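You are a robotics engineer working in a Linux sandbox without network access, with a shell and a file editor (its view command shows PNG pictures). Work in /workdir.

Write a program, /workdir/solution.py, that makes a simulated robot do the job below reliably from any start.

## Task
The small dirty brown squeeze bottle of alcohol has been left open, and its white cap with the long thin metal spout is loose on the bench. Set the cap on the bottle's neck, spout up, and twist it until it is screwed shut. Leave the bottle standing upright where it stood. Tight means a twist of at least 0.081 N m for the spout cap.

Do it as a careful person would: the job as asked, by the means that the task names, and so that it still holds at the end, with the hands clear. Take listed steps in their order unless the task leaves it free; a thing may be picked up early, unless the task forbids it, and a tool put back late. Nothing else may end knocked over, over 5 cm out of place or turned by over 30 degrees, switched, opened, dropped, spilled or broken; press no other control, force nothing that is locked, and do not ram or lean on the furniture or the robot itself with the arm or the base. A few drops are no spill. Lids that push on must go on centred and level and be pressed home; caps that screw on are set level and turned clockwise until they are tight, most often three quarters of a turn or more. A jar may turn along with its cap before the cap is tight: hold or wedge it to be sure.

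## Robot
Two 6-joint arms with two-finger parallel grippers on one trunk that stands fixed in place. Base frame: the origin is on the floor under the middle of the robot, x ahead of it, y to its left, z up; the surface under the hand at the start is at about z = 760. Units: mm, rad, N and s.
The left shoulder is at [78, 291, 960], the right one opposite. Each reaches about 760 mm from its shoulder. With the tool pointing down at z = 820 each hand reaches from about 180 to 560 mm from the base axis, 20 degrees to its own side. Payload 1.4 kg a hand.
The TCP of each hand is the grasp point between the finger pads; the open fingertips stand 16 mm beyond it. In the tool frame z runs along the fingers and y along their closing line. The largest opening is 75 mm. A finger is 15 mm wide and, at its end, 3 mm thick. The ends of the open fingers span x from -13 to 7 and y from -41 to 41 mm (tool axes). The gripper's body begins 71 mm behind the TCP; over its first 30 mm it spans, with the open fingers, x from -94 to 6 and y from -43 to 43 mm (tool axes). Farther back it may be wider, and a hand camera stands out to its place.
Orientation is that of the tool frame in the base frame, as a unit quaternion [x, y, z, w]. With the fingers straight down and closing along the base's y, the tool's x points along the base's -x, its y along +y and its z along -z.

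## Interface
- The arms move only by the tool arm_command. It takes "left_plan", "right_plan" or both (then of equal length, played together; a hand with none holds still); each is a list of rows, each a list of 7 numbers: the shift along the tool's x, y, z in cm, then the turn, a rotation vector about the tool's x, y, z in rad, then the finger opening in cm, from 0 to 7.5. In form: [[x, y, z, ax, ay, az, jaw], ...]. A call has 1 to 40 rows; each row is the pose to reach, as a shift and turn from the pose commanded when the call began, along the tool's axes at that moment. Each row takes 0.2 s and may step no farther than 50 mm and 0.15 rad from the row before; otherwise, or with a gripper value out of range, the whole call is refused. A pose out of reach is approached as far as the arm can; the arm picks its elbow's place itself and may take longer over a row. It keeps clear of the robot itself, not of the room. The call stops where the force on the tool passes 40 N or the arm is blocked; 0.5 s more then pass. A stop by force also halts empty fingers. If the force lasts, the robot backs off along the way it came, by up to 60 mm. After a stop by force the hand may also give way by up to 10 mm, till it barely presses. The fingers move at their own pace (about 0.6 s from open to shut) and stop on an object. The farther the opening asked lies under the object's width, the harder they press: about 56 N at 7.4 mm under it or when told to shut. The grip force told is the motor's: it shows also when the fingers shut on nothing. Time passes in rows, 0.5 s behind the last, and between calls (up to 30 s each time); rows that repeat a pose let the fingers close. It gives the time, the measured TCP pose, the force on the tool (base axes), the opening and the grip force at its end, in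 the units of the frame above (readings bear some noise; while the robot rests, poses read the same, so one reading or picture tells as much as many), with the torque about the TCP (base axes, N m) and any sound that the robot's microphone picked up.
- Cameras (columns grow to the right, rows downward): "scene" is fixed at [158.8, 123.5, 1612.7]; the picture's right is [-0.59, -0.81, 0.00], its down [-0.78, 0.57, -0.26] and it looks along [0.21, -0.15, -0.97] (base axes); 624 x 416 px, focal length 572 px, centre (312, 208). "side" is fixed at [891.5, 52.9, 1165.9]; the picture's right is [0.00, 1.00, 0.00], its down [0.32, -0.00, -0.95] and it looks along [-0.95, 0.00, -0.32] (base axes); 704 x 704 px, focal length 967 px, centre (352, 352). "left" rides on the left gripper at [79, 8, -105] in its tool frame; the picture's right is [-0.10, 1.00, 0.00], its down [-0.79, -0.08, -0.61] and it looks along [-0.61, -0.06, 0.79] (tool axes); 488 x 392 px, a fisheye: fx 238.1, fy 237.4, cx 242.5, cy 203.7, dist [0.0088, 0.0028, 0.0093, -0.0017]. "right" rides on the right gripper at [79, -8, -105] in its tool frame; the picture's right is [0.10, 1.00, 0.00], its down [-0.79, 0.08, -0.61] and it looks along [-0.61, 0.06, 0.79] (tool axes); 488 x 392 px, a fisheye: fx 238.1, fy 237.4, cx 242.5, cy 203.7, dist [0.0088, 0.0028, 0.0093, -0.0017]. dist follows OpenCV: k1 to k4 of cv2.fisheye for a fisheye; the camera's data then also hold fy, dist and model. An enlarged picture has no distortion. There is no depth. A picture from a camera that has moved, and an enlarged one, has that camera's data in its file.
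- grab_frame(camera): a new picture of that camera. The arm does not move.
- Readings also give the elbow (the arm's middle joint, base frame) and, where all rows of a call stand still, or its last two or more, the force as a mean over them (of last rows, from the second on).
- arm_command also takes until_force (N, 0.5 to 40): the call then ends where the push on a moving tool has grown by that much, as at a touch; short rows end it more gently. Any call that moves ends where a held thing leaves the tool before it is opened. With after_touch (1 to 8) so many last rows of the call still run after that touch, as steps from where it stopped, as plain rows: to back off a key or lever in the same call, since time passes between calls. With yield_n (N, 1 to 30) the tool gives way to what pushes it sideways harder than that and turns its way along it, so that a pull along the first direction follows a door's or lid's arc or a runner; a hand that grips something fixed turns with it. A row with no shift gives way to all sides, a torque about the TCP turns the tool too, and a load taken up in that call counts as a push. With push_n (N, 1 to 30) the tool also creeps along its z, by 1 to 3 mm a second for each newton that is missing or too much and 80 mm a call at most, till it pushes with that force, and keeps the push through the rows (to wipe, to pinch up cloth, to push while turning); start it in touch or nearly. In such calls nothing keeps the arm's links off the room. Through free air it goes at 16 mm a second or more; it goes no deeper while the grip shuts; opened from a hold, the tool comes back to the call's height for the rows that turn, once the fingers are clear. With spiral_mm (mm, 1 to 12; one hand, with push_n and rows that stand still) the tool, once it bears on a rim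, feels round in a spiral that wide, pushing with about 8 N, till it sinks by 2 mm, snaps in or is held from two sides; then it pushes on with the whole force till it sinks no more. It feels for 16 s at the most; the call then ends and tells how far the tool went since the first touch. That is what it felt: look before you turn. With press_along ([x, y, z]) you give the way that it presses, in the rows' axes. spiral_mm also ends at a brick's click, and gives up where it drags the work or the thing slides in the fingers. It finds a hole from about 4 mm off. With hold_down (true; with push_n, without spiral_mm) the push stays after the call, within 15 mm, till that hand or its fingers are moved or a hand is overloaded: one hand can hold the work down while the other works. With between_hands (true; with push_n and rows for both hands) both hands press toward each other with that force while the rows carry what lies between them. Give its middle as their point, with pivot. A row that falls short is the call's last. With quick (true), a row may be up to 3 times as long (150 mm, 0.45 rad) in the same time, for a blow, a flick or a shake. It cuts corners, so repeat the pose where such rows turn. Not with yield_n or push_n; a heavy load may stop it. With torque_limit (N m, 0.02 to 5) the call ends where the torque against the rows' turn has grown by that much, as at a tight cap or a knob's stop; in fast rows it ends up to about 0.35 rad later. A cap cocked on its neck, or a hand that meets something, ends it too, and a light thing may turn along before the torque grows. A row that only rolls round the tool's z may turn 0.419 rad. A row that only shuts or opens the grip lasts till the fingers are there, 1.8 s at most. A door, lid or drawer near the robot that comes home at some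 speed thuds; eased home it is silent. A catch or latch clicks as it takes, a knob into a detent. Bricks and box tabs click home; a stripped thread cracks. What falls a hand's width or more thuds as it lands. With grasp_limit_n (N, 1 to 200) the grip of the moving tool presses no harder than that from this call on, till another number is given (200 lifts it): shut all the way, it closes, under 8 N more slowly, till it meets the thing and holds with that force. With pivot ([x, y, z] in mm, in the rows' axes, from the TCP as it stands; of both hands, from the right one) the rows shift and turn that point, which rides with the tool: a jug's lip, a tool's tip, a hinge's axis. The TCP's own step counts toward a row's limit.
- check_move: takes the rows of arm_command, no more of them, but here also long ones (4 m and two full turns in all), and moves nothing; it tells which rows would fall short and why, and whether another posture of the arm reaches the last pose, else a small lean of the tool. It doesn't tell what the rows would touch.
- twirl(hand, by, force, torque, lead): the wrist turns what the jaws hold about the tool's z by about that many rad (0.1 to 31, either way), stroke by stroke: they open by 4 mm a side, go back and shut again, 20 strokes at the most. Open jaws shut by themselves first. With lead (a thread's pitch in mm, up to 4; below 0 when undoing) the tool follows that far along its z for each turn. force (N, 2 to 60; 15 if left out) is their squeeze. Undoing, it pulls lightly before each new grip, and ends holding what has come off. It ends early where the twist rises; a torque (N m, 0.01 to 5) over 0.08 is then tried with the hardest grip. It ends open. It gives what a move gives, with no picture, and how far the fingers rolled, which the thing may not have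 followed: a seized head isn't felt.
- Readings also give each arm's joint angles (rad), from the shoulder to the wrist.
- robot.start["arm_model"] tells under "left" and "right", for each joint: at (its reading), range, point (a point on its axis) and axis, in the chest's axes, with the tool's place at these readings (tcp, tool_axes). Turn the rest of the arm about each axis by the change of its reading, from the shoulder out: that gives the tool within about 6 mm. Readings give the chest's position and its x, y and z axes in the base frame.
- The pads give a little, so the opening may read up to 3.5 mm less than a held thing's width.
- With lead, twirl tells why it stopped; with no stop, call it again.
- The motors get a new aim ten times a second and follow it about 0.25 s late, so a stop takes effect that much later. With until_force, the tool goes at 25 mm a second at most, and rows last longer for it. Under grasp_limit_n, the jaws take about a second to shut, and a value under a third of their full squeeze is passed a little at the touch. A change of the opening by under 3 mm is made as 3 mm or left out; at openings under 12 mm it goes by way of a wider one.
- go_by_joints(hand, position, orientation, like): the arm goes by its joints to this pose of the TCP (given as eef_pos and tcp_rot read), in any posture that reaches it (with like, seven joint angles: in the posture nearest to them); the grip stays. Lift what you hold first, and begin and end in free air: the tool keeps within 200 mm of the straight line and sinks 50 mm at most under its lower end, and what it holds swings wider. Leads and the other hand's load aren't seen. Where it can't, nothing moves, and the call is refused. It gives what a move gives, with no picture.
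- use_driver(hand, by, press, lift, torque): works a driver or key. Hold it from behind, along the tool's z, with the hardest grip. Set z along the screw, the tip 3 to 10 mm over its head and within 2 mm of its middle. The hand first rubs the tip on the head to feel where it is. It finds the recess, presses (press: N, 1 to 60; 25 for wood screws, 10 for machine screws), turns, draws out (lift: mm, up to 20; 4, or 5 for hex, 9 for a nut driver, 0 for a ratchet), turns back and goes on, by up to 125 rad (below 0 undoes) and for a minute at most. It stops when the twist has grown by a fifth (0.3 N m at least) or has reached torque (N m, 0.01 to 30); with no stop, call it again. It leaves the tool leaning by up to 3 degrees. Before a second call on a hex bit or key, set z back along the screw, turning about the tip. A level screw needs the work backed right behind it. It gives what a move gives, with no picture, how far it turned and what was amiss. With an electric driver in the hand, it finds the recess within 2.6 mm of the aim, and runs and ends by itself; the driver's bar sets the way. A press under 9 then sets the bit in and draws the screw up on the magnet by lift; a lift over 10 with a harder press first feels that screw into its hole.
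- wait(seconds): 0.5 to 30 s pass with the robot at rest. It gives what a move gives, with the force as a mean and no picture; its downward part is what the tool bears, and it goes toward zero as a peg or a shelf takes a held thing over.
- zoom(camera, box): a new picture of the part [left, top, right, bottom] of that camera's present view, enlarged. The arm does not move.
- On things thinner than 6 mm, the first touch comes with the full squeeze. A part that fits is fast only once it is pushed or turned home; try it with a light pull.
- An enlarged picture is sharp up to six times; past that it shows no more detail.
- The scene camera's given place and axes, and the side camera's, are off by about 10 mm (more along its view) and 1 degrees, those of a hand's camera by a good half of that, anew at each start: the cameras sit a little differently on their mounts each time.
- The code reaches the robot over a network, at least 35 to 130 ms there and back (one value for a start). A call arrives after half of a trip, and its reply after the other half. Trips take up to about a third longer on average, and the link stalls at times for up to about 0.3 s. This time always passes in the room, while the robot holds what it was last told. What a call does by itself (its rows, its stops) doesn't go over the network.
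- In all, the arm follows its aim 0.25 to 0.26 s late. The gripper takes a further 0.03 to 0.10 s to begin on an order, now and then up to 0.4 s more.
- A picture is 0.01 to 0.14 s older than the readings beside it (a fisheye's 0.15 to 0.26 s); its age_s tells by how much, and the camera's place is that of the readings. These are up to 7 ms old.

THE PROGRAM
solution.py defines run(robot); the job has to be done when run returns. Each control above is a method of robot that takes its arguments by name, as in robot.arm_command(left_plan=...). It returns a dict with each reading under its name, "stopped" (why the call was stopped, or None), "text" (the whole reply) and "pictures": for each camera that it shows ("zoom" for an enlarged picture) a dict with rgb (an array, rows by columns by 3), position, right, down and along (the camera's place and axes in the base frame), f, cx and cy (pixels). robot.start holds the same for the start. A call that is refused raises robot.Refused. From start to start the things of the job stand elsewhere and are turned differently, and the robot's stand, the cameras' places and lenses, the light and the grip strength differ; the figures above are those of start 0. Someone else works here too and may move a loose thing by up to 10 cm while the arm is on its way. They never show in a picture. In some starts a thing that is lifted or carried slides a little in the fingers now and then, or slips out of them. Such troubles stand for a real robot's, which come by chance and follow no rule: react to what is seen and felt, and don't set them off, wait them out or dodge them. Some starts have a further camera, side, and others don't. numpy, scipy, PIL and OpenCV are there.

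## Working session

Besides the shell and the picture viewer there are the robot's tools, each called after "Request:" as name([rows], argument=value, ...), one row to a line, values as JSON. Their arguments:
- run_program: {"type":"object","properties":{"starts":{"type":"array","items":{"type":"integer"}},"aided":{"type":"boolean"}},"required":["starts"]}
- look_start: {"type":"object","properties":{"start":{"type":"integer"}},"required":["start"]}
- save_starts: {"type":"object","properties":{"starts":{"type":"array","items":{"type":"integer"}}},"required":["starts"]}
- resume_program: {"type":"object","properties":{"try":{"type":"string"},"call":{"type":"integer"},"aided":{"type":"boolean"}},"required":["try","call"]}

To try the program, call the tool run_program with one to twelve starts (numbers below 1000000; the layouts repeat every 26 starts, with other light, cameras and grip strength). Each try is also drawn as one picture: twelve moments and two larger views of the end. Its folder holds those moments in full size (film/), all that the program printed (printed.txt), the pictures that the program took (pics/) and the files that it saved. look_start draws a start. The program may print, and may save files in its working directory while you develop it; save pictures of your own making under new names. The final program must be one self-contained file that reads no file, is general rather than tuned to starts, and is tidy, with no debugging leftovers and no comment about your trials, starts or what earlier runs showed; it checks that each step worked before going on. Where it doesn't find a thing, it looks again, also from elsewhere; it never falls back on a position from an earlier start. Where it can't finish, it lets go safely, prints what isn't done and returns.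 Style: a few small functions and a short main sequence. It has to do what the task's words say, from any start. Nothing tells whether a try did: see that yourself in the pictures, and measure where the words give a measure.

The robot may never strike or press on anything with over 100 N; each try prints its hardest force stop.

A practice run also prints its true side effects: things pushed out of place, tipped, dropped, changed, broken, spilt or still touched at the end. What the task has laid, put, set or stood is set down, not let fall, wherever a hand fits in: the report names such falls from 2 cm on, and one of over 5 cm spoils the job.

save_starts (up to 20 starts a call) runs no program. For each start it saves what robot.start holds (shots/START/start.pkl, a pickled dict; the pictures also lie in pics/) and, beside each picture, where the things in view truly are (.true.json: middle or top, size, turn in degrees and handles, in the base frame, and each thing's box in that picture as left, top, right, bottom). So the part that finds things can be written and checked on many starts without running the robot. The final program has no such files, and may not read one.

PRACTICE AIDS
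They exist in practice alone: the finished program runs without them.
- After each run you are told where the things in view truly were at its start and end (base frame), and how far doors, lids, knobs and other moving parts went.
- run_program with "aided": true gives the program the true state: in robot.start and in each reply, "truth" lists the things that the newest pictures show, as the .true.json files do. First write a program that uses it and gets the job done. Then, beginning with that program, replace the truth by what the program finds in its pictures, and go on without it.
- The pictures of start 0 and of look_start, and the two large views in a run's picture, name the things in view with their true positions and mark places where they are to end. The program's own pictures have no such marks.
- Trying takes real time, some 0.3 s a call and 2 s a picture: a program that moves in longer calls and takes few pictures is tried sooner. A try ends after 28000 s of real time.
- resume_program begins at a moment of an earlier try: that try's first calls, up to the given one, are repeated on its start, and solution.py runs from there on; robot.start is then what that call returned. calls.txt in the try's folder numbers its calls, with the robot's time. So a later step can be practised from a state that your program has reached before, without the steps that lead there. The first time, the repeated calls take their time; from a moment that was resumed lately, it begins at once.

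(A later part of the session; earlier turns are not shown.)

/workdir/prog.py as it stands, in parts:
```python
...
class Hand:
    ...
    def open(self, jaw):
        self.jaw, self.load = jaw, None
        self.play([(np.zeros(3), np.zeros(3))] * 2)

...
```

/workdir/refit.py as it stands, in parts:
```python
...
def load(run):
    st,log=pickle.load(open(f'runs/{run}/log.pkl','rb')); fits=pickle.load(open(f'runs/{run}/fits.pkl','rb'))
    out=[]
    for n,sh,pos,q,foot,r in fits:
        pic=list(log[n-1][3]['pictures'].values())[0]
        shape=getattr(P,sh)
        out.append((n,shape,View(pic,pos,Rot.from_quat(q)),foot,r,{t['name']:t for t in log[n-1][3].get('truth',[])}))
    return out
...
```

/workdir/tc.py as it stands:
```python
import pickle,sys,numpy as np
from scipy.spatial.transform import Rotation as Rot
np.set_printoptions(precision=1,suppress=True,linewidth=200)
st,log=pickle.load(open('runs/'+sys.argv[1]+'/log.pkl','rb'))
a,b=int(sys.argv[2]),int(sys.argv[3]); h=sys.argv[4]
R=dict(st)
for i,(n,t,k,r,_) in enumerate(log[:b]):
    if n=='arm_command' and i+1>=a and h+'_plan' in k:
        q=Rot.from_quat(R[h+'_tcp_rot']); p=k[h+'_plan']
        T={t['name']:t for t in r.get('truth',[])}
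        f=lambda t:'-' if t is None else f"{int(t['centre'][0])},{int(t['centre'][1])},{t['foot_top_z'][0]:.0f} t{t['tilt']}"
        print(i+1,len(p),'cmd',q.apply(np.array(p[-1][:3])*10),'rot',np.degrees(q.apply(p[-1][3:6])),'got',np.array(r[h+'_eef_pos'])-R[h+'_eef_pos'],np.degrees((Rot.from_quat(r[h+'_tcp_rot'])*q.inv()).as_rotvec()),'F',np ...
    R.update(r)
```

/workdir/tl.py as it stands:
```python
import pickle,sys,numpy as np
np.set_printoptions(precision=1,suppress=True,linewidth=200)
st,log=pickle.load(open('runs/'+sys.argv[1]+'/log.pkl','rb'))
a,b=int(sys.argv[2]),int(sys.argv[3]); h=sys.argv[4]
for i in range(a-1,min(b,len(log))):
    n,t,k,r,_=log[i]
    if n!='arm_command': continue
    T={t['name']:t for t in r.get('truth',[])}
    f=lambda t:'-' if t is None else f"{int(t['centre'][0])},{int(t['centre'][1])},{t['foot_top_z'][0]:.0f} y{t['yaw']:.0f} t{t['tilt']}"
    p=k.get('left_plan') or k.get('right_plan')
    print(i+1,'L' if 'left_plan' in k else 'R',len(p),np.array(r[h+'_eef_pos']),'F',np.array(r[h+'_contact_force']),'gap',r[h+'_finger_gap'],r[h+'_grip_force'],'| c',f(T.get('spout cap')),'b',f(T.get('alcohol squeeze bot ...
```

```bash
cd /workdir && cat dev/wrap.py; ls runs/027_start19 runs/027_start19/pics | head -60
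```

```text
# ======================= development wrapper =======================
import pickle as _pk, time as _time
np.set_printoptions(precision=1,suppress=True,linewidth=200)
_LOG=[]; _OUT=[]; _FITS=[]
def say(*a): _OUT.append(f'[{len(_LOG)}] '+' '.join(str(x) for x in a))
def truth():
    for n,t,k,r,_ in _LOG[::-1]:
        if 'truth' in r: return {t['name']:t for t in r['truth']}
    return {}
def tr2():
    T=truth()
    if not T: return ''
    c,b,s=T.get('spout cap'),T.get('alcohol squeeze bottle'),T.get('bottle side')
    f=lambda t:'-' if t is None else f"{int(t['centre'][0])},{int(t['centre'][1])},{t['foot_top_z'][0]:.0f} y{t['yaw']:.0f} t{t['tilt']}"
    return '| cap '+f(c)+' bot '+f(b)+(f" s{s['now']}" if s else '')
class _Proxy:
    def __init__(s,r): s._r=r; s.start=r.start; s.Refused=r.Refused
    def __getattr__(s,name):
        def call(**k):
            r=getattr(s._r,name)(**k)
            _LOG.append((name,name if name!='zoom' and name!='grab_frame' else name[0]+k['camera'],k,dict(r),None))
            x=[l[:130] for l in r['text'].split('\n') if l and name=='arm_command' and not l.startswith(('clock','left_','right_','chest','left joints','right joints','stops so far'))]
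            if x: say('   !',x,tr2())
            return r
        return call
def _trace(owner,name,fmt):
    get=owner.__getitem__ if isinstance(owner,dict) else lambda n:getattr(owner,n)
    f=get(name)
    def g(*a,**k):
        n=len(_LOG); r=f(*a,**k); m=fmt(r,len(_LOG)-n,*a,**k)
        if m: say(m)
        return r
    if isinstance(owner,dict): owner[name]=g
    else: setattr(owner,name,g)
_trace(Hand,'look',lambda r,n,h:f'look {h.name[0]} {r is not None} dp {h.offset} dq {np.degrees(h.twist.as_rotvec())}')
_trace(Hand,'settle',lambda r,n,h,p,q,**k:f'settle {h.name[0]} n={n} e={h.error(p,q)[0]}')
_trace(Hand,'grip',lambda r,n,h,f,*a,**k:f'grip {h.name[0]} {r} {h.reading("grip_force")} {tr2()}')
_trace(Hand,'lower',lambda r,n,h,pl,*a,**k:f'lower {h.name[0]} n={n} e={h.place_of(h.load)-pl} F={h.reading("contact_force")} {tr2()}')
_trace(Hand,'carry',lambda r,n,h,pl,*a,**k:f'carry {h.name[0]} n={n} e={h.place_of(h.load)-pl} {tr2()}')
_trace(Hand,'twist_about',lambda r,n,h,ax,ang,*a,**k:f'twist {"True" if "torque" in r else "Left" if r else "False"} tip {h.place_of(TIP)-ax} Tz {h.reading("torque")[2]:.2f} {tr2()}' if ang<0 else '')
_trace(Hand,'calibrate',lambda r,n,h,*a:f'mount {h.name} n={n} {h.mount[0]}')
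_f=fit
def _fit(r,n,v,sh,foot,*a,**k):
    nm=[k for k,x in globals().items() if x is sh]
    if not nm: return f'fit {type(sh).__name__} {r[0]} {r[1]:.2f}'
    _FITS.append((len(_LOG),nm[0],v.position,v.rotation.as_quat(),foot,r))
    return f'fit {nm[0]} {r[0]} d={r[0]-foot} s={r[1]:.2f} {tr2()}'
_trace(globals(),'fit',_fit)
_trace(globals(),'find',lambda r,n,v,sh:f'find {sh.name} {r}')
_F=Failed.__init__
def _fi(s,*a):
    _F(s,*a); say('FAILED',*a,tr2())
Failed.__init__=_fi
for _n in ('survey','take_cap','take_bottle','steady_bottle','seat_cap','screw_cap','put_back','let_go'):
    def _w(f,n):
        def g(*a,**k):
            say('=====',n,tr2()); return f(*a,**k)
        return g
    globals()[_n]=_w(globals()[_n],_n)
_mv=Hand.move
def _move(h,shift,*a,**k):
    r=h.rig; ap=r.left.pose()[0]-r.right.pose()[0]
    _mv(h,shift,*a,**k)
    if np.allclose(shift,32*UP): say('pull',(r.left.pose()[0]-r.right.pose()[0]-ap)[2].round(1),tr2())
Hand.move=_move
_run=run
def run(robot):
    t=_time.time()
    try: _run(_Proxy(robot))
    except Exception as e:
        import traceback; say(traceback.format_exc()); print('EXC',repr(e))
    finally:
        say('end',tr2(),f'real {_time.time()-t:.0f}')
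        open('trace.txt','w').write('\n'.join(_OUT)+'\n')
        _pk.dump((dict(robot.start),_LOG),open('log.pkl','wb')); _pk.dump(_FITS,open('fits.pkl','wb'))
runs/027_start19:
calls.txt
film
film.png
fits.pkl
log.pkl
pics
printed.txt
solution.py
trace.txt

runs/027_start19/pics:
000_left.json
000_left.png
000_right.json
000_right.png
000_scene.json
000_scene.png
000_side.json
000_side.png
004_scene.json
004_scene.png
006_zoom.json
006_zoom.png
007_left.json
007_left.png
011_zoom.json
011_zoom.png
012_right.json
012_right.png
015_scene.json
015_scene.png
017_left.json
017_left.png
018_zoom.json
018_zoom.png
021_left.json
021_left.png
022_zoom.json
022_zoom.png
026_left.json
026_left.png
027_zoom.json
027_zoom.png
041_scene.json
041_scene.png
043_right.json
043_right.png
044_zoom.json
044_zoom.png
047_right.json
047_right.png
048_zoom.json
048_zoom.png
054_right.json
054_right.png
055_zoom.json
055_zoom.png
065_right.json
065_right.png
```

```bash
cd /workdir && sed -n 1,60p runs/027_start19/trace.txt | cut -c1-190; python tc.py 027_start19 36 53 right
```

```text
[0] ===== survey 
[5] fit Fingertips [ 0.9 -4.3  3.6] 0.72
[6] look l True dp [  4.8 -13.4  -2.1] dq [-0.  -4.4  1.4]
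[6] mount left n=3 [  78.6   12.1 -109. ]
[9] fit Fingertips [-0.8  3.5 -0.5] 0.68
[10] look r True dp [-3.3  7.3 -0.4] dq [ 3.8 -3.9  0.1]
[10] mount right n=3 [  80.1  -10.6 -104. ]
[11] ===== take_cap | cap 360,10,760 y90 t0 bot 426,-66,760 y80 t0 s-0.0
[12] fit CAP [431.5 -71.2 760. ] d=[-0.  -0.2  0. ] s=0.61 | cap 360,10,760 y90 t0 bot 426,-66,760 y80 t0 s-0.0
[12] fit CAP [365.4   1.6 760. ] d=[-0.1  0.6  0. ] s=0.69 | cap 360,10,760 y90 t0 bot 426,-66,760 y80 t0 s-0.0
[12] find cap [365.4   1.6 760. ]
[14] look l True dp [ 4.5 -9.1 -2.9] dq [ 2.1 -2.9  1. ]
[15] fit CAP [365.4   1.7 758.9] d=[ 0.   0.1 -1.1] s=0.68 | cap 360,10,760 y90 t0 bot 426,-66,760 y80 t0 s-0.0
[17] look l True dp [ 4.2 -9.6 -2.7] dq [ 2.1 -2.8  1.1]
[18] fit CAP [365.6   1.5 759.3] d=[ 0.1 -0.2  0.4] s=0.65 | cap 360,10,760 y90 t0 bot 426,-66,760 y80 t0 s-0.0
[21] settle l n=3 e=[ 0.5  0.2 -0.1]
[22] look l True dp [  3.1 -10.3  -2.4] dq [ 2.2 -2.9  0.8]
[23] fit CAP [365.4   1.4 760. ] d=[-0.2 -0.1  0.7] s=0.61 | cap 360,10,760 y90 t0 bot 426,-66,760 y80 t0 s-0.0
[25] settle l n=2 e=[ 0.6 -0.5  0.9]
[27] grip l 3.1 33.8 | cap 360,10,760 y90 t0 bot 426,-66,760 y80 t0 s-0.0
[33] carry l n=6 e=[ 0.7  1.9 -0. ] | cap 376,180,774 y113 t1 bot 426,-66,760 y80 t0 s-0.0
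[33] ===== take_bottle | cap 376,180,774 y113 t1 bot 426,-66,760 y80 t0 s-0.0
[34] fit BOTTLE [ 245.1 -391.3  760. ] d=[ -4.9 -11.3   0. ] s=0.32 | cap 376,180,774 y113 t1 bot 426,-66,760 y80 t0 s-0.0
[34] fit BOTTLE [430.5 -73.7 760. ] d=[0.5 0.3 0. ] s=0.57 | cap 376,180,774 y113 t1 bot 426,-66,760 y80 t0 s-0.0
[34] fit BOTTLE [262.3 227.6 760. ] d=[12.3 -7.4  0. ] s=0.37 | cap 376,180,774 y113 t1 bot 426,-66,760 y80 t0 s-0.0
[34] find bottle [430.5 -73.7 760. ]
[36] look r True dp [ -3.6 -10.3   3.8] dq [ 1.4 -5.8  0.3]
[37] fit BOTTLE [430.7 -75.6 762.1] d=[ 0.3 -1.9  2.1] s=0.55 | cap 376,180,774 y113 t1 bot 426,-66,760 y80 t0 s-0.0
[39] look r True dp [ -4.3 -10.5   4.7] dq [ 1.6 -5.8  0.2]
[40] fit BOTTLE [431.2 -75.1 761.9] d=[ 0.5  0.5 -0.2] s=0.56 | cap 376,180,774 y113 t1 bot 426,-66,760 y80 t0 s-0.0
[44] settle r n=4 e=[-0.1 -0.8  0. ]
[45] look r True dp [ -4.9 -10.7   4.7] dq [ 1.7 -5.8  0.2]
[46] fit BOTTLE [430.7 -75.  760.7] d=[-0.5  0.2 -1.3] s=0.54 | cap 376,180,774 y113 t1 bot 426,-66,760 y80 t0 s-0.0
[46] settle r n=0 e=[ 0.  -0.5 -1.2]
[48] grip r 34.2 13.6 | cap 376,180,774 y113 t1 bot 426,-66,760 y80 t0 s-0.0
[48] ===== steady_bottle | cap 376,180,774 y113 t1 bot 426,-66,760 y80 t0 s-0.0
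[53] carry r n=5 e=[-0.5  4.2  8.4] | cap 375,180,774 y113 t1 bot 386,76,760 y102 t0 s-0.0
[54] look r True dp [-6.8 -8.2  3. ] dq [ 3.2 -4.9  0.2]
[67] lower r n=13 e=[ 0.4  0.6 17.1] F=[-0.2  2.6  6.4] | cap 375,180,774 y113 t1 bot 387,69,760 y103 t4 s-0.0
[69] look r True dp [-7.8 -6.8  2.8] dq [ 3.1 -5.   0.4]
[70] fit BOTTLE [395.9  52.5 762.2] d=[  5.5 -14.9   1.5] s=0.15 | cap 375,181,774 y113 t1 bot 372,55,755 y111 t48 s-0.0
[70] FAILED the bottle is not where it was expected | cap 375,181,774 y113 t1 bot 372,55,755 y111 t48 s-0.0
[70] ===== let_go | cap 375,181,774 y113 t1 bot 372,55,755 y111 t48 s-0.0
[71] carry l n=1 e=[-1.   2.1  5.4] | cap 374,181,777 y113 t1 bot 372,55,755 y112 t49 s-0.0
[72] look l True dp [ 3.1 -8.6 -1.3] dq [ 2.7 -1.8  0.8]
[87] lower l n=15 e=[-0.4 -0.9 -1.3] F=[-0.9  0.9  3.2] | cap 375,177,760 y113 t1 bot 371,55,755 y114 t54 s-0.0
[95] ===== survey | cap 375,177,760 y113 t0 bot 373,25,753 y-57 t90 s-0.0
[100] fit Fingertips [ 0.9 -4.3  3.6] 0.80
[101] look l True dp [  4.9 -13.6  -2.7] dq [ 0.1 -4.5  1.4]
[101] mount left n=3 [  78.6   12.1 -109. ]
[104] fit Fingertips [-0.9  3.5 -0.5] 0.72
[105] look r True dp [-2.4  6.3 -3.6] dq [ 3.9 -3.8 -0. ]
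[105] mount right n=3 [  80.2  -10.6 -104. ]
[106] ===== take_cap | cap 375,177,760 y113 t0 bot 373,25,753 y-57 t90 s-0.0
[107] fit CAP [315.2  35.6 760. ] d=[ 5.2 -2.9  0. ] s=0.34 | cap 375,177,760 y113 t0 bot 373,25,753 y-57 t90 s-0.0
[107] fit CAP [617.1  56.8 760. ] d=[2.6 3.3 0. ] s=0.44 | cap 375,177,760 y113 t0 bot 373,25,753 y-57 t90 s-0.0
[107] fit CAP [380.  168.3 760. ] d=[-0.5  0.8  0. ] s=0.75 | cap 375,177,760 y113 t0 bot 373,25,753 y-57 t90 s-0.0
[107] find cap [380.  168.3 760. ]
[109] look l True dp [ 3.5 -6.7 -2.1] dq [ 2.8 -2.   1. ]
[110] fit CAP [379.8 167.5 760.2] d=[-0.2 -0.8  0.2] s=0.74 | cap 375,177,760 y113 t0 bot 373,25,753 y-57 t90 s-0.0
38 2 cmd [  3.3  21.6 -37.6] rot [ 2.9  2.1 -0.4] got [  5.3  22.  -34.4] [ 3.1  1.4 -0.3] F [ 1.  -0.9  1.9] | c 376,180,774 t1 b 426,-66,760 t0
41 5 cmd [ -2.3  -0.2 -44.2] rot [-0.3  0.6  0. ] got [ -1.6   0.8 -43.9] [-0.1  0.8  0. ] F [-1.5 -1.4  1.8] | c 376,180,774 t1 b 426,-66,760 t0
42 1 cmd [ 2.6  0.1 -9.4] rot [-0.2 -0.   0. ] got [ -0.8   0.1 -11.2] [-0.1  0.6  0.1] F [-4.4 -1.5  2.5] | c 376,180,774 t1 b 426,-66,760 t0
43 1 cmd [ 4.1  0.3 -0.6] rot [-0.1 -0.5 -0.1] got [ 3.1  0.  -1.5] [ 0.  -0.3 -0.1] F [-4.  -0.2  2.4] | c 376,180,774 t1 b 426,-66,760 t0
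44 1 cmd [1.8 0.3 0.9] rot [-0.2 -0.2  0.1] got [2.2 1.2 1.3] [ 0.  -0.4  0. ] F [-6.6  0.1  2.2] | c 376,180,774 t1 b 426,-66,760 t0
47 2 cmd [0. 0. 0.] rot [0. 0. 0.] got [ 0.2 -0.2  0.1] [-0.   0.  -0.1] F [-2.1 -0.1  1.1] | c 376,180,774 t1 b 426,-66,760 t0
48 7 cmd [0. 0. 0.] rot [0. 0. 0.] got [ 0.1 -0.1  0. ] [0. 0. 0.] F [-1.7  0.1  1.5] | c 376,180,774 t1 b 426,-66,760 t0
49 3 cmd [ 1.6  0.5 15.9] rot [0. 0. 0.] got [-2.8 -0.4  3.4] [-0.3  1.5 -0. ] F [ 0.5  0.4 -4.1] | c 376,180,774 t1 b 423,-66,762 t2
50 6 cmd [-9.2 38.9  4.5] rot [ 0.6 -0.3  4.7] got [-4.6 37.2 13.6] [ 0.3 -1.9  4.8] F [ 0.7 -0.6 -0.2] | c 376,180,774 t1 b 420,-35,760 t0
51 6 cmd [-11.8  38.2  -4.8] rot [0.6 0.3 4.6] got [-10.   38.9   0.5] [ 0.7 -0.2  4.7] F [-9.2 -2.5  2.1] | c 375,180,774 t1 b 410,5,760 t1
52 6 cmd [-12.6  38.   -5.1] rot [0.5 0.6 4.6] got [-11.   38.8   0.2] [1.3 0.8 4.4] F [-6.8 -3.3  3.3] | c 375,180,774 t1 b 398,44,760 t0
53 5 cmd [-11.   28.5  -5.1] rot [-0.5  0.2  3.8] got [-11.   31.9   0.6] [0.5 0.3 3.6] F [-3.2 -2.7  4.6] | c 375,180,774 t1 b 386,76,760 t0
```

```bash
cd /workdir && cat > sd.py <<'EOF'
import pickle,sys,glob,re,numpy as np
from scipy.spatial.transform import Rotation as Rot
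np.set_printoptions(precision=1,suppress=True,linewidth=200)
for d in sorted(glob.glob('runs/'+sys.argv[1]+'*')):
    st,log=pickle.load(open(d+'/log.pkl','rb'))
    for l in open(d+'/trace.txt'):
        m=re.match(r'\[(\d+)\] lower r n=(\d+) e=(\[[^\]]*\])',l)
        if not m: continue
        e,n=int(m[1]),int(m[2])
        R=dict(st)
        sent=np.zeros(3)
        f=lambda r:(lambda t:'-' if t is None else f"{int(t['centre'][0])},{int(t['centre'][1])},{t['foot_top_z'][0]:.0f} t{t['tilt']} y{t['yaw']:.0f}")({t['name']:t for t in r.get('truth',[])}.get('alcohol squeeze bottle'))
        for i,(nm,t,k,r,_) in enumerate(log[:e+3]):
            if i==e-n: p0=np.array(R['right_eef_pos']); b0=f(R)
            if e-n<=i<e and nm=='arm_command':
                sent+=Rot.from_quat(R['right_tcp_rot']).apply(np.array(k['right_plan'][-1][:3])*10)
            if i==e: p1=np.array(R['right_eef_pos']); b1=f(R)
            R.update(r)
            if i>=e and nm=='arm_command' and k.get('right_plan',[[0]*7])[-1][6]>7: p2=np.array(R['right_eef_pos']); b2=f(R); break
        print(d[9:],e,'n',n,'e',m[3],'strain',sent-(p1-p0),'jump',p2-p1,'|',b0,'|',b1,'|',b2)
EOF
python sd.py 027
```

```text
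start19 67 n 13 e [ 0.4  0.6 17.1] strain [ -3.9 -11.8 -24.4] jump [ -7.6 -11.9 -27.2] | 386,76,760 t0 y102 | 387,69,760 t4 y103 | 372,55,755 t48 y111
start21 60 n 9 e [-0.2  1.5  0.5] strain [-1.2 -4.6 -9. ] jump [0.4 0.3 0.6] | 387,53,768 t1 y-12 | 383,57,760 t0 y-12 | 380,59,760 t0 y-4
start21 220 n 13 e [-1.3  0.9 -1.7] strain [  0.2  -1.5 -15.1] jump [-0.8  0.2  0.6] | 377,-40,769 t2 y-14 | 377,-41,760 t2 y-14 | 376,-39,760 t0 y-2
start26 62 n 8 e [ 0.9  0.9 -0. ] strain [-0.7 -1.  -4.7] jump [ 1.1  0.4 -0.1] | 384,77,771 t0 y90 | 383,77,760 t0 y90 | 383,78,760 t0 y90
start26 201 n 14 e [-0.   0.5  0.2] strain [ -3.3  -0.6 -15.2] jump [-0.2  0.1 -3.3] | 407,16,771 t8 y76 | 404,16,759 t7 y76 | 406,13,760 t0 y77
start27 71 n 7 e [0.4 0.9 0.1] strain [-0.2 -1.2 -7.5] jump [ 0.4 -0.2  0.6] | 392,58,766 t1 y65 | 388,63,760 t0 y65 | 387,61,760 t0 y62
start27 229 n 13 e [-0.5  0.3 -0.7] strain [ -1.3   0.7 -12.9] jump [-0.2  0.2  0.5] | 417,-68,772 t2 y45 | 417,-72,760 t2 y45 | 416,-77,760 t0 y35
start29 79 n 13 e [-0.4  0.4 15.7] strain [ -2.1 -10.8 -23.4] jump [ -3.9  -4.8 -20. ] | 413,82,760 t3 y-147 | 406,78,760 t3 y-146 | 408,79,760 t0 y-149
start29 260 n 13 e [ 2.1  1.  -0. ] strain [ -5.4   2.5 -15. ] jump [ 0.   0.1 -2.2] | 459,-54,769 t7 y151 | 465,-52,759 t7 y150 | 470,-59,760 t0 y165
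start31 61 n 10 e [-0.9  0.4 -0.3] strain [ 0.3 -1.4 -7.3] jump [-0.7 -0.6 -5.9] | 392,60,772 t1 y-73 | 389,62,760 t1 y-73 | 390,63,760 t0 y-73
start31 223 n 12 e [-0.9  0.6 -2. ] strain [ -1.6  -0.3 -12.8] jump [ 1.2  0.  -1.1] | 399,-40,771 t3 y-83 | 398,-44,760 t2 y-83 | 399,-46,760 t0 y-83
start32 67 n 8 e [ 0.2  1.3 -0.1] strain [ 0.8 -3.5 -6.1] jump [ 0.7  0.3 -2.9] | 385,67,770 t1 y164 | 382,67,760 t1 y165 | 384,66,760 t0 y172
start32 223 n 12 e [0.5 1.1 0.8] strain [ -5.    1.  -14.5] jump [-1.2 -0.1 -1.5] | 404,-63,768 t4 y154 | 405,-61,759 t4 y153 | 407,-62,760 t0 y162
start33 72 n 13 e [0.1 0.7 4.2] strain [ -8.6 -12.7 -25.6] jump [ -6.7  -8.6 -17.4] | 422,43,760 t2 y103 | 419,51,760 t4 y104 | 419,54,760 t0 y104
start33 185 n 14 e [ 1.1  0.  -6.3] strain [-1.8 -0.5 -5.5] jump [ 1.3 -0.2  0.2] | 507,-184,784 t1 y69 | 510,-193,762 t2 y69 | 512,-194,760 t0 y69
start33 249 n 6 e [ 1.8  3.4 -0.6] strain [-4.1 -4.3 -6.9] jump [ 0.6 -0.2  0.4] | 419,48,765 t2 y103 | 419,58,760 t1 y103 | 418,58,760 t0 y103
start33 397 n 19 e [0.9 1.8 3.1] strain [ -7.7  -3.6 -25.2] jump [  0.8  -3.1 -11.6] | 507,-185,771 t1 y70 | 511,-195,760 t4 y70 | 513,-193,760 t0 y70
start34 66 n 8 e [-0.1  1.5  0.4] strain [ 1.  -4.3 -6.3] jump [ 0.2  0.6 -2. ] | 385,69,769 t2 y-35 | 384,69,760 t2 y-34 | 383,70,760 t0 y-34
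start34 212 n 13 e [-0.5 -0.5 -0.6] strain [ -2.7   0.8 -12.8] jump [ 0.   0.7 -2.9] | 413,-63,772 t4 y-45 | 414,-63,760 t4 y-45 | 416,-65,760 t0 y-45
start35 63 n 5 e [-0.3  0.3  0.3] strain [ 0.9 -0.6 -2.3] jump [ 0.5 -0.4  0.3] | 394,56,768 t0 y-161 | 388,62,760 t1 y-160 | 390,63,760 t0 y-160
start35 218 n 12 e [ 0.7  0.6 -0.8] strain [ -1.5   0.8 -12.6] jump [-0.2  0.4  0.6] | 439,-95,770 t6 y173 | 444,-100,759 t5 y172 | 452,-105,760 t0 y172
start36 63 n 8 e [0.1 0.9 0.1] strain [-2.1 -3.7 -6.3] jump [0.7 0.2 0.9] | 394,42,769 t1 y9 | 394,51,760 t1 y9 | 392,51,760 t0 y11
start36 216 n 12 e [-0.9  0.4 -2.8] strain [ -0.7   0.4 -11.4] jump [-0.5  0.4  0.5] | 459,-121,771 t4 y-24 | 459,-129,759 t4 y-24 | 455,-127,760 t0 y-16
start37 60 n 8 e [-0.1  0.4 -0.5] strain [-1.2 -2.1 -7.9] jump [0.2 0.3 0.7] | 421,53,768 t1 y-170 | 416,59,760 t1 y-170 | 419,59,760 t0 y-168
start37 203 n 12 e [ 0.5  0.5 -1.2] strain [ -2.6  -0.9 -12.7] jump [-0.2  0.3  0.5] | 437,-52,770 t4 y174 | 441,-58,760 t4 y174 | 444,-60,760 t0 y176
```

```bash
cd /workdir && grep -n "" runs/027_start33/trace.txt | sed -n 50,100p | cut -c1-200
```

```text
50:[98] fit RAISED_CAP [402.6  54.  867.7] d=[-0.6 -1.2  1. ] s=0.53 | cap 419,52,870 y100 t0 bot 419,54,760 y104 t0 s-0.0
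51:[104] lower l n=6 e=[-0.5  0.2  1.3] F=[-0.2 -0.4  0.9] | cap 418,53,858 y100 t0 bot 419,54,760 y104 t0 s-0.0
52:[105] fit RAISED_CAP [401.4  54.6 855.1] d=[-0.5 -0.7 -0.6] s=0.53 | cap 418,53,858 y100 t0 bot 419,54,760 y104 t0 s-0.0
53:[114] lower l n=9 e=[ 0.  -0.2 -1.6] F=[1.2 0.6 4.3] | cap 420,55,847 y100 t0 bot 420,54,760 y103 t0 s-0.0
54:[115] twist False tip [-1.1  1.1 11.2] Tz 0.07 | cap 420,55,847 y71 t1 bot 420,54,760 y103 t0 s-0.0
55:[116] pull 7.9 | cap 420,57,857 y70 t1 bot 421,58,770 y103 t1 s-0.0
56:[117]    ! ['left hand out of reach, approached as far as the arm can: row 4 (row 4: joint 4 at its end (1 is at the shoulder); short by 7.0 mm'] | cap 420,59,867 y70 t2 bot 420,62,779 y102 t2 s-0.
57:[117] carry l n=1 e=[ -3.3   5.2 -14.7] | cap 420,59,867 y70 t2 bot 420,62,779 y102 t2 s-0.0
58:[119] look l True dp [-18.5   2.8 -13.2] dq [ 2.4  1.  -1.9]
59:[120] fit RAISED_CAP [402.6  62.1 887.1] d=[1.2 2.1 0. ] s=0.55 | cap 418,57,901 y101 t1 bot 422,59,769 y102 t3 s-0.0
60:[134] lower l n=14 e=[ 0.7 -0.4  1.3] F=[0.7 0.4 1.8] | cap 421,56,885 y101 t2 bot 421,59,767 y102 t3 s-0.0
61:[135] fit RAISED_CAP [403.4  61.8 869.8] d=[-1.   3.3 -4.1] s=0.35 | cap 421,56,885 y101 t2 bot 421,59,767 y102 t3 s-0.0
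62:[135] FAILED the cap is not where it was expected | cap 421,56,885 y101 t2 bot 421,59,767 y102 t3 s-0.0
63:[135] ===== let_go | cap 421,56,885 y101 t2 bot 421,59,767 y102 t3 s-0.0
64:[140] carry l n=5 e=[ 3.8 -2.2  6.9] | cap 412,151,787 y114 t3 bot 421,58,766 y102 t3 s-0.0
65:[141] look l True dp [-18.9   1.4  -2.9] dq [ 1.2  0.3 -1.7]
66:[157] lower l n=16 e=[ 0.2 -0.2 -0.7] F=[-1.4 -0.1  4.5] | cap 408,154,760 y114 t3 bot 420,58,765 y102 t3 s-0.0
67:[170] carry r n=8 e=[ 1.  -0.6  4.2] | cap 409,154,760 y114 t0 bot 507,-184,784 y69 t1 s-0.0
68:[171] look r True dp [-13.7  -0.2   1.8] dq [1.7 1.9 0.7]
69:[185] lower r n=14 e=[ 1.1  0.  -6.3] F=[-4.5  1.4  2.1] | cap - bot 510,-193,762 y69 t2 s-0.0
70:[189] ===== survey | cap 409,154,760 y114 t0 bot 512,-194,760 y69 t0 s-0.0
71:[194] fit Fingertips [-3.5  1.5 -1.5] 0.77
72:[195] look l True dp [-13.3   4.   -2. ] dq [ 1.9 -0.6 -1.6]
73:[195] mount left n=3 [  82.6    7.  -103.7]
74:[198] fit Fingertips [ 2.1 -0.7 -2.6] 0.75
75:[199] look r True dp [-13.7  -4.5  -1.9] dq [-0.5  2.5 -0.1]
76:[199] mount right n=3 [  76.5   -6.6 -102.2]
77:[200] ===== take_cap | cap 409,154,760 y114 t0 bot 512,-194,760 y69 t0 s-0.0
78:[201] fit CAP [644.   18.2 760. ] d=[-5.   3.7  0. ] s=0.45 | cap 409,154,760 y114 t0 bot 512,-194,760 y69 t0 s-0.0
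79:[201] fit CAP [390.4 154.3 760. ] d=[-0.6  0.3  0. ] s=0.78 | cap 409,154,760 y114 t0 bot 512,-194,760 y69 t0 s-0.0
80:[201] find cap [390.4 154.3 760. ]
81:[203] look l True dp [-19.2   1.3  -4.2] dq [ 1.1  0.1 -1.8]
82:[204] fit CAP [390.7 154.2 758.5] d=[ 0.4 -0.1 -1.5] s=0.76 | cap 409,154,760 y114 t0 bot 512,-194,760 y69 t0 s-0.0
83:[206] look l True dp [-18.7   1.4  -3.2] dq [ 1.2  0.2 -1.8]
84:[207] fit CAP [391.2 154.1 759.6] d=[ 0.4 -0.1  1.1] s=0.71 | cap 409,154,760 y114 t0 bot 512,-194,760 y69 t0 s-0.0
85:[210] settle l n=3 e=[0.7 0.3 0.1]
86:[211] look l True dp [-19.4  -0.8  -2.6] dq [ 1.2  0.2 -2. ]
87:[212] fit CAP [391.1 154.  759.3] d=[-0.  -0.2 -0.2] s=0.70 | cap 409,154,760 y114 t0 bot 512,-194,760 y69 t0 s-0.0
88:[216] settle l n=4 e=[ 0.1 -0.7  0.5]
89:[218] grip l 3.1 30.0 | cap 409,154,760 y114 t0 bot 512,-194,760 y69 t0 s-0.0
90:[219] carry l n=1 e=[-2.6 -1.6 -0.7] | cap 407,154,770 y114 t1 bot 512,-194,760 y69 t0 s-0.0
91:[219] ===== take_bottle | cap 407,154,770 y114 t1 bot 512,-194,760 y69 t0 s-0.0
92:[220] fit BOTTLE [ 495.4 -190.7  760. ] d=[0.9 0.3 0. ] s=0.55 | cap 407,154,771 y114 t1 bot 512,-194,760 y69 t0 s-0.0
93:[220] fit BOTTLE [640.5 240.  760. ] d=[-8.5  3.5  0. ] s=0.30 | cap 407,154,771 y114 t1 bot 512,-194,760 y69 t0 s-0.0
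94:[220] find bottle [ 495.4 -190.7  760. ]
95:[222] look r True dp [-11.7  -3.7   1. ] dq [2.  1.7 0.3]
96:[223] fit BOTTLE [ 495.4 -191.9  760.2] d=[-0.1 -1.2  0.2] s=0.57 | cap 407,154,771 y114 t0 bot 512,-194,760 y69 t0 s-0.0
97:[225] look r True dp [-12.2  -2.8   2.2] dq [2.  1.8 0.1]
98:[226] fit BOTTLE [ 495.7 -190.8  762.2] d=[0.3 1.  2. ] s=0.55 | cap 407,154,771 y114 t0 bot 512,-194,760 y69 t0 s-0.0
99:[230] settle r n=4 e=[0.7 0.2 1.7]
100:[231] look r True dp [-12.5  -2.9   2.6] dq [2.1 1.8 0.2]
```

```bash
cd /workdir && grep -n "" runs/027_start33/trace.txt | sed -n 28,50p | cut -c1-200; python tc.py 027_start33 48 80 right | cut -c1-200;  python tl.py 027_start33 113 121 right | cut -c1-220; python tl.py 027_start33 113 121 left | cut -c1-220
```

```text
28:[41] look r True dp [-12.5  -3.    3.2] dq [2.  1.8 0.1]
29:[42] fit BOTTLE [ 493.6 -189.9  760.4] d=[0.5 0.2 0.2] s=0.58 | cap 407,152,773 y113 t0 bot 510,-193,760 y72 t0 s-0.0
30:[46] settle r n=4 e=[-0.1  0.7  0.5]
31:[47] look r True dp [-12.7  -2.1   3.4] dq [2.2 1.7 0.2]
32:[48] fit BOTTLE [ 493.5 -189.8  759.8] d=[-0.1  0.1 -0.6] s=0.55 | cap 407,152,773 y113 t0 bot 510,-193,760 y72 t0 s-0.0
33:[48] settle r n=0 e=[-0.1 -0.1 -0.4]
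34:[50] grip r 33.8 17.0 | cap 407,152,773 y113 t0 bot 509,-192,760 y71 t0 s-0.0
35:[50] ===== steady_bottle | cap 407,152,773 y113 t0 bot 509,-192,760 y71 t0 s-0.0
36:[58] carry r n=8 e=[-0.2 -1.  -2. ] | cap 407,152,773 y113 t0 bot 422,43,760 y103 t2 s-0.0
37:[59] look r True dp [-9.6 -8.5  0.1] dq [ 0.5  2.7 -0.1]
38:[72] lower r n=13 e=[0.1 0.7 4.2] F=[3.6 1.7 4.1] | cap 407,152,774 y113 t0 bot 419,51,760 y104 t4 s-0.0
39:[74] look r True dp [-10.1  -7.5   0.9] dq [0.5 2.6 0. ]
40:[75] fit BOTTLE [402.3  54.4 760. ] d=[ 0.9 -1.7  0.2] s=0.51 | cap 407,153,774 y113 t0 bot 419,54,760 y104 t0 s-0.0
41:[79] settle r n=4 e=[-0.7 -0.5  1.2]
42:[81] grip r 34.0 16.2 | cap 407,153,774 y113 t0 bot 419,53,760 y103 t0 s-0.0
43:[83] look r True dp [-9.9 -8.7  0.2] dq [0.4 2.7 0.1]
44:[84] fit BOTTLE [401.8  54.6 759.3] d=[-0.8  1.3  0.4] s=0.56 | cap 407,153,774 y113 t0 bot 419,54,760 y103 t0 s-0.0
45:[84] ===== seat_cap | cap 407,153,774 y113 t0 bot 419,54,760 y103 t0 s-0.0
46:[88] carry l n=4 e=[ 1.4 -1.7  3.7] | cap 422,51,882 y100 t0 bot 419,54,760 y104 t0 s-0.0
47:[90] look l True dp [-17.4   3.2  -4.1] dq [ 1.5  0.1 -1.5]
48:[91] fit RAISED_CAP [404.9  53.7 877.9] d=[ 1.4 -0.2  0. ] s=0.56 | cap 421,52,881 y100 t0 bot 419,54,760 y104 t0 s-0.0
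49:[97] lower l n=6 e=[1.1 0.1 2.2] F=[-0.2  1.1  1.3] | cap 419,52,870 y100 t0 bot 419,54,760 y104 t0 s-0.0
50:[98] fit RAISED_CAP [402.6  54.  867.7] d=[-0.6 -1.2  1. ] s=0.53 | cap 419,52,870 y100 t0 bot 419,54,760 y104 t0 s-0.0
49 2 cmd [0. 0. 0.] rot [0. 0. 0.] got [-0.1 -0.2 -0.7] [-0.1 -0.  -0.2] F [-0.8 -0.9  1.8] | c 407,152,773 t0 b 510,-193,760 t0
50 7 cmd [0. 0. 0.] rot [0. 0. 0.] got [-1.2  0.5 -2.1] [-0.1  0.1  0.1] F [-1.4 -0.1  1.6] | c 407,152,773 t0 b 509,-192,760 t0
51 2 cmd [-0.5  0.6 16. ] rot [0. 0. 0.] got [-2.8  0.5  4.9] [0.  1.1 0. ] F [ 8.5 -3.1 -5. ] | c 407,152,773 t0 b 506,-192,764 t1
52 6 cmd [-13.3  37.9   1.7] rot [-0.1  0.   5.1] got [-15.4  35.7  -0.1] [-0.6  0.8  5. ] F [-2.6  1.1 -1.8] | c 407,152,773 t0 b 490,-156,760 t2
53 6 cmd [-12.8  38.    1.8] rot [ 0.  -0.1  5.1] got [-13.9  38.4   2.2] [ 0.2 -0.   5.2] F [ 3.3 -0.5 -3. ] | c 407,152,773 t0 b 476,-123,761 t1
54 6 cmd [-12.6  38.    0.2] rot [-0.  -0.1  5.1] got [-10.3  37.6   5.7] [-0.  -0.9  5. ] F [-3.1 -1.2 -0.7] | c 407,152,773 t0 b 467,-86,767 t1
55 6 cmd [-13.1  37.7  -3.8] rot [-0.1  0.2  5.1] got [-13.2  38.    0.3] [-0.  -0.2  5.1] F [-8.8 -1.7  1.9] | c 407,152,773 t0 b 454,-49,767 t1
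56 6 cmd [-13.1  37.6  -4. ] rot [-0.1  0.3  5.1] got [-12.2  37.5  -3.9] [ 0.1 -0.1  5.1] F [-1.8 -1.1  0.9] | c 407,152,773 t0 b 442,-12,763 t1
57 6 cmd [-13.8  37.5  -1.3] rot [-0.2  0.6  5.1] got [-14.   37.5  -1.7] [-0.4  0.5  5.2] F [-6.3 -2.2  0. ] | c 407,152,773 t0 b 429,24,760 t1
58 4 cmd [-7.5 20.3  0.8] rot [0.  0.3 2.7] got [-7.5 19.4  0.6] [-0.1  0.5  2.8] F [-3.2 -1.6 -0.2] | c 407,152,773 t0 b 422,43,760 t2
60 1 cmd [-1.4  6.3 -2.1] rot [0. 0. 0.] got [-0.4  6.1 -0.2] [ 0.1 -0.3  0.2] F [-6.1 -2.7  1.8] | c 407,152,773 t0 b 422,49,760 t1
61 1 cmd [-1.3  1.9 -2.1] rot [0. 0. 0.] got [-0.4  2.8  0. ] [ 0.3 -0.2  0.1] F [-3.4 -1.4  2.6] | c 407,152,773 t0 b 421,52,760 t1
62 1 cmd [-1.1 -0.2 -2.1] rot [0. 0. 0.] got [ 0.3  1.  -0.1] [ 0.2 -0.2 -0. ] F [-0.4 -1.   1.8] | c 407,152,773 t0 b 422,53,760 t1
63 1 cmd [-1.5 -1.  -2.1] rot [0. 0. 0.] got [-0.3  0.5 -0.2] [ 0.7 -0.   0. ] F [1.9 0.3 3.5] | c 407,152,773 t0 b 421,54,760 t0
64 1 cmd [-1.3 -1.8 -2. ] rot [0. 0. 0.] got [-0.3  0.   0.1] [0.7 0.1 0.1] F [6.6 1.9 2.3] | c 407,152,773 t0 b 421,54,760 t1
65 1 cmd [-1.  -2.2 -2. ] rot [0. 0. 0.] got [ 0.  -0.9  0.1] [ 1.   0.2 -0.2] F [5.6 1.  1.8] | c 407,152,773 t0 b 421,53,760 t2
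66 1 cmd [-0.9 -2.2 -2. ] rot [0. 0. 0.] got [-0.4 -0.5  0. ] [ 0.4 -0.3  0. ] F [7.3 2.3 0.7] | c 407,152,774 t0 b 421,53,760 t2
67 1 cmd [-0.8 -2.1 -2. ] rot [0. 0. 0.] got [-0.3 -0.5  0.1] [ 0.3 -0.2 -0. ] F [5.6 3.5 1.2] | c 407,152,774 t0 b 421,53,760 t2
68 1 cmd [-0.7 -1.9 -2. ] rot [0. 0. 0.] got [-0.2 -0.8 -0.4] [ 0.5 -0.   0.1] F [6.1 2.7 2.6] | c 407,152,774 t0 b 421,52,760 t3
69 1 cmd [-0.5 -1.7 -2. ] rot [0. 0. 0.] got [ 0.2 -1.1  0.1] [ 0.6  0.1 -0. ] F [5.8 2.  2.4] | c 407,152,774 t0 b 420,52,760 t4
70 1 cmd [-0.7 -1.3 -2. ] rot [0. 0. 0.] got [-0.8 -0.9  0. ] [ 0.  -0.1 -0.1] F [6.1 2.2 3. ] | c 407,152,774 t0 b 419,51,760 t4
71 1 cmd [-0.2 -0.7 -2. ] rot [0. 0. 0.] got [-0.2 -0.3 -0.1] [ 0.3 -0.1  0.1] F [4.5 2.4 3.9] | c 407,152,774 t0 b 419,51,760 t4
72 1 cmd [-0.1 -0.6 -2. ] rot [0. 0. 0.] got [-0.1 -0.3 -0.3] [ 0.2  0.1 -0.1] F [3.6 1.7 4.1] | c 407,152,774 t0 b 419,51,760 t4
73 2 cmd [0. 0. 0.] rot [0. 0. 0.] got [ -6.7  -8.6 -17.4] [-4.2  1.  -0.1] F [-2.6 -0.3  1.5] | c 407,152,774 t0 b 419,54,760 t0
76 2 cmd [ 6.8  6.9 12.6] rot [ 0.6 -0.8 -0.1] got [3.7 4.  5.8] [ 0.2 -0.4 -0. ] F [-4.  -2.5  0.7] | c 407,153,774 t0 b 419,54,760 t0
77 1 cmd [4.1 3.6 7.9] rot [ 0.5 -0.5 -0.1] got [4.1 3.3 6.6] [ 0.3 -0.5  0.1] F [-4.5 -3.   0.3] | c 407,153,774 t0 b 419,54,760 t0
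78 1 cmd [1.  1.  2.5] rot [ 0.2 -0.1 -0.2] got [2.9 1.3 1.3] [ 0.1 -0.2 -0.5] F [-5.4 -2.   2.3] | c 407,153,774 t0 b 419,54,760 t0
79 1 cmd [-1.2 -0.1  1.3] rot [0.1 0.1 0.2] got [-0.8  0.4  0.5] [0.  0.1 0.2] F [1.6 0.8 0.3] | c 407,153,774 t0 b 419,54,760 t0
80 2 cmd [0. 0. 0.] rot [0. 0. 0.] got [-1.1 -0.5 -0.2] [-0.1  0.2  0.1] F [ 1.4  0.  -0.4] | c 407,153,774 t0 b 419,54,760 t0
113 L 1 [415.1  58.4 810.2] F [ 0.1 -0.9  1.5] gap 34.0 16.1 | c 420,54,847 y100 t0 b 420,54,760 y103 t0
114 L 1 [415.2  58.4 810.2] F [0.1 0.2 2.4] gap 33.8 16.3 | c 420,55,847 y100 t0 b 420,54,760 y103 t0
115 L 6 [415.3  58.5 810.2] F [-1.  -1.4  2.2] gap 34.0 15.9 | c 420,55,847 y71 t1 b 420,54,760 y103 t0
116 L 8 [415.9  60.8 814. ] F [ 0.4 -0.8  1.9] gap 34.0 9.8 | c 420,57,857 y70 t1 b 421,58,770 y103 t1
117 L 4 [415.1  64.3 822.3] F [1.9 0.3 2.9] gap 34.0 10.0 | c 420,59,867 y70 t2 b 420,62,779 y102 t2
118 L 5 [416.6  63.3 818.4] F [0.  0.1 1.1] gap 34.0 9.6 | c 419,58,897 y101 t1 b 420,61,774 y102 t2
121 L 1 [418.   61.4 813.8] F [-0.1 -0.4  1.4] gap 34.0 9.5 | c 420,57,903 y101 t1 b 422,59,769 y102 t3
113 L 1 [421.9  57.2 877.9] F [-0.8  0.1  3.7] gap 3.1 28.8 | c 420,54,847 y100 t0 b 420,54,760 y103 t0
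114 L 1 [421.6  56.8 877.8] F [1.2 0.6 4.3] gap 3.1 29.5 | c 420,55,847 y100 t0 b 420,54,760 y103 t0
115 L 6 [421.2  55.4 876.3] F [-7.1  2.9  3.8] gap 3.1 28.9 | c 420,55,847 y71 t1 b 420,54,760 y103 t0
116 L 8 [422.   58.3 888. ] F [-8.7  3.2 -2.9] gap 3.1 29.0 | c 420,57,857 y70 t1 b 421,58,770 y103 t1
117 L 4 [421.6  60.9 898.6] F [-6.4  0.7 -7.3] gap 3.1 28.8 | c 420,59,867 y70 t2 b 420,62,779 y102 t2
118 L 5 [421.9  61.4 929.2] F [ 1.6 -0.4 -0.6] gap 3.1 28.9 | c 419,58,897 y101 t1 b 420,61,774 y102 t2
121 L 1 [422.3  59.  934.2] F [-2.5 -0.1 -1.2] gap 3.1 29.0 | c 420,57,903 y101 t1 b 422,59,769 y102 t3
```

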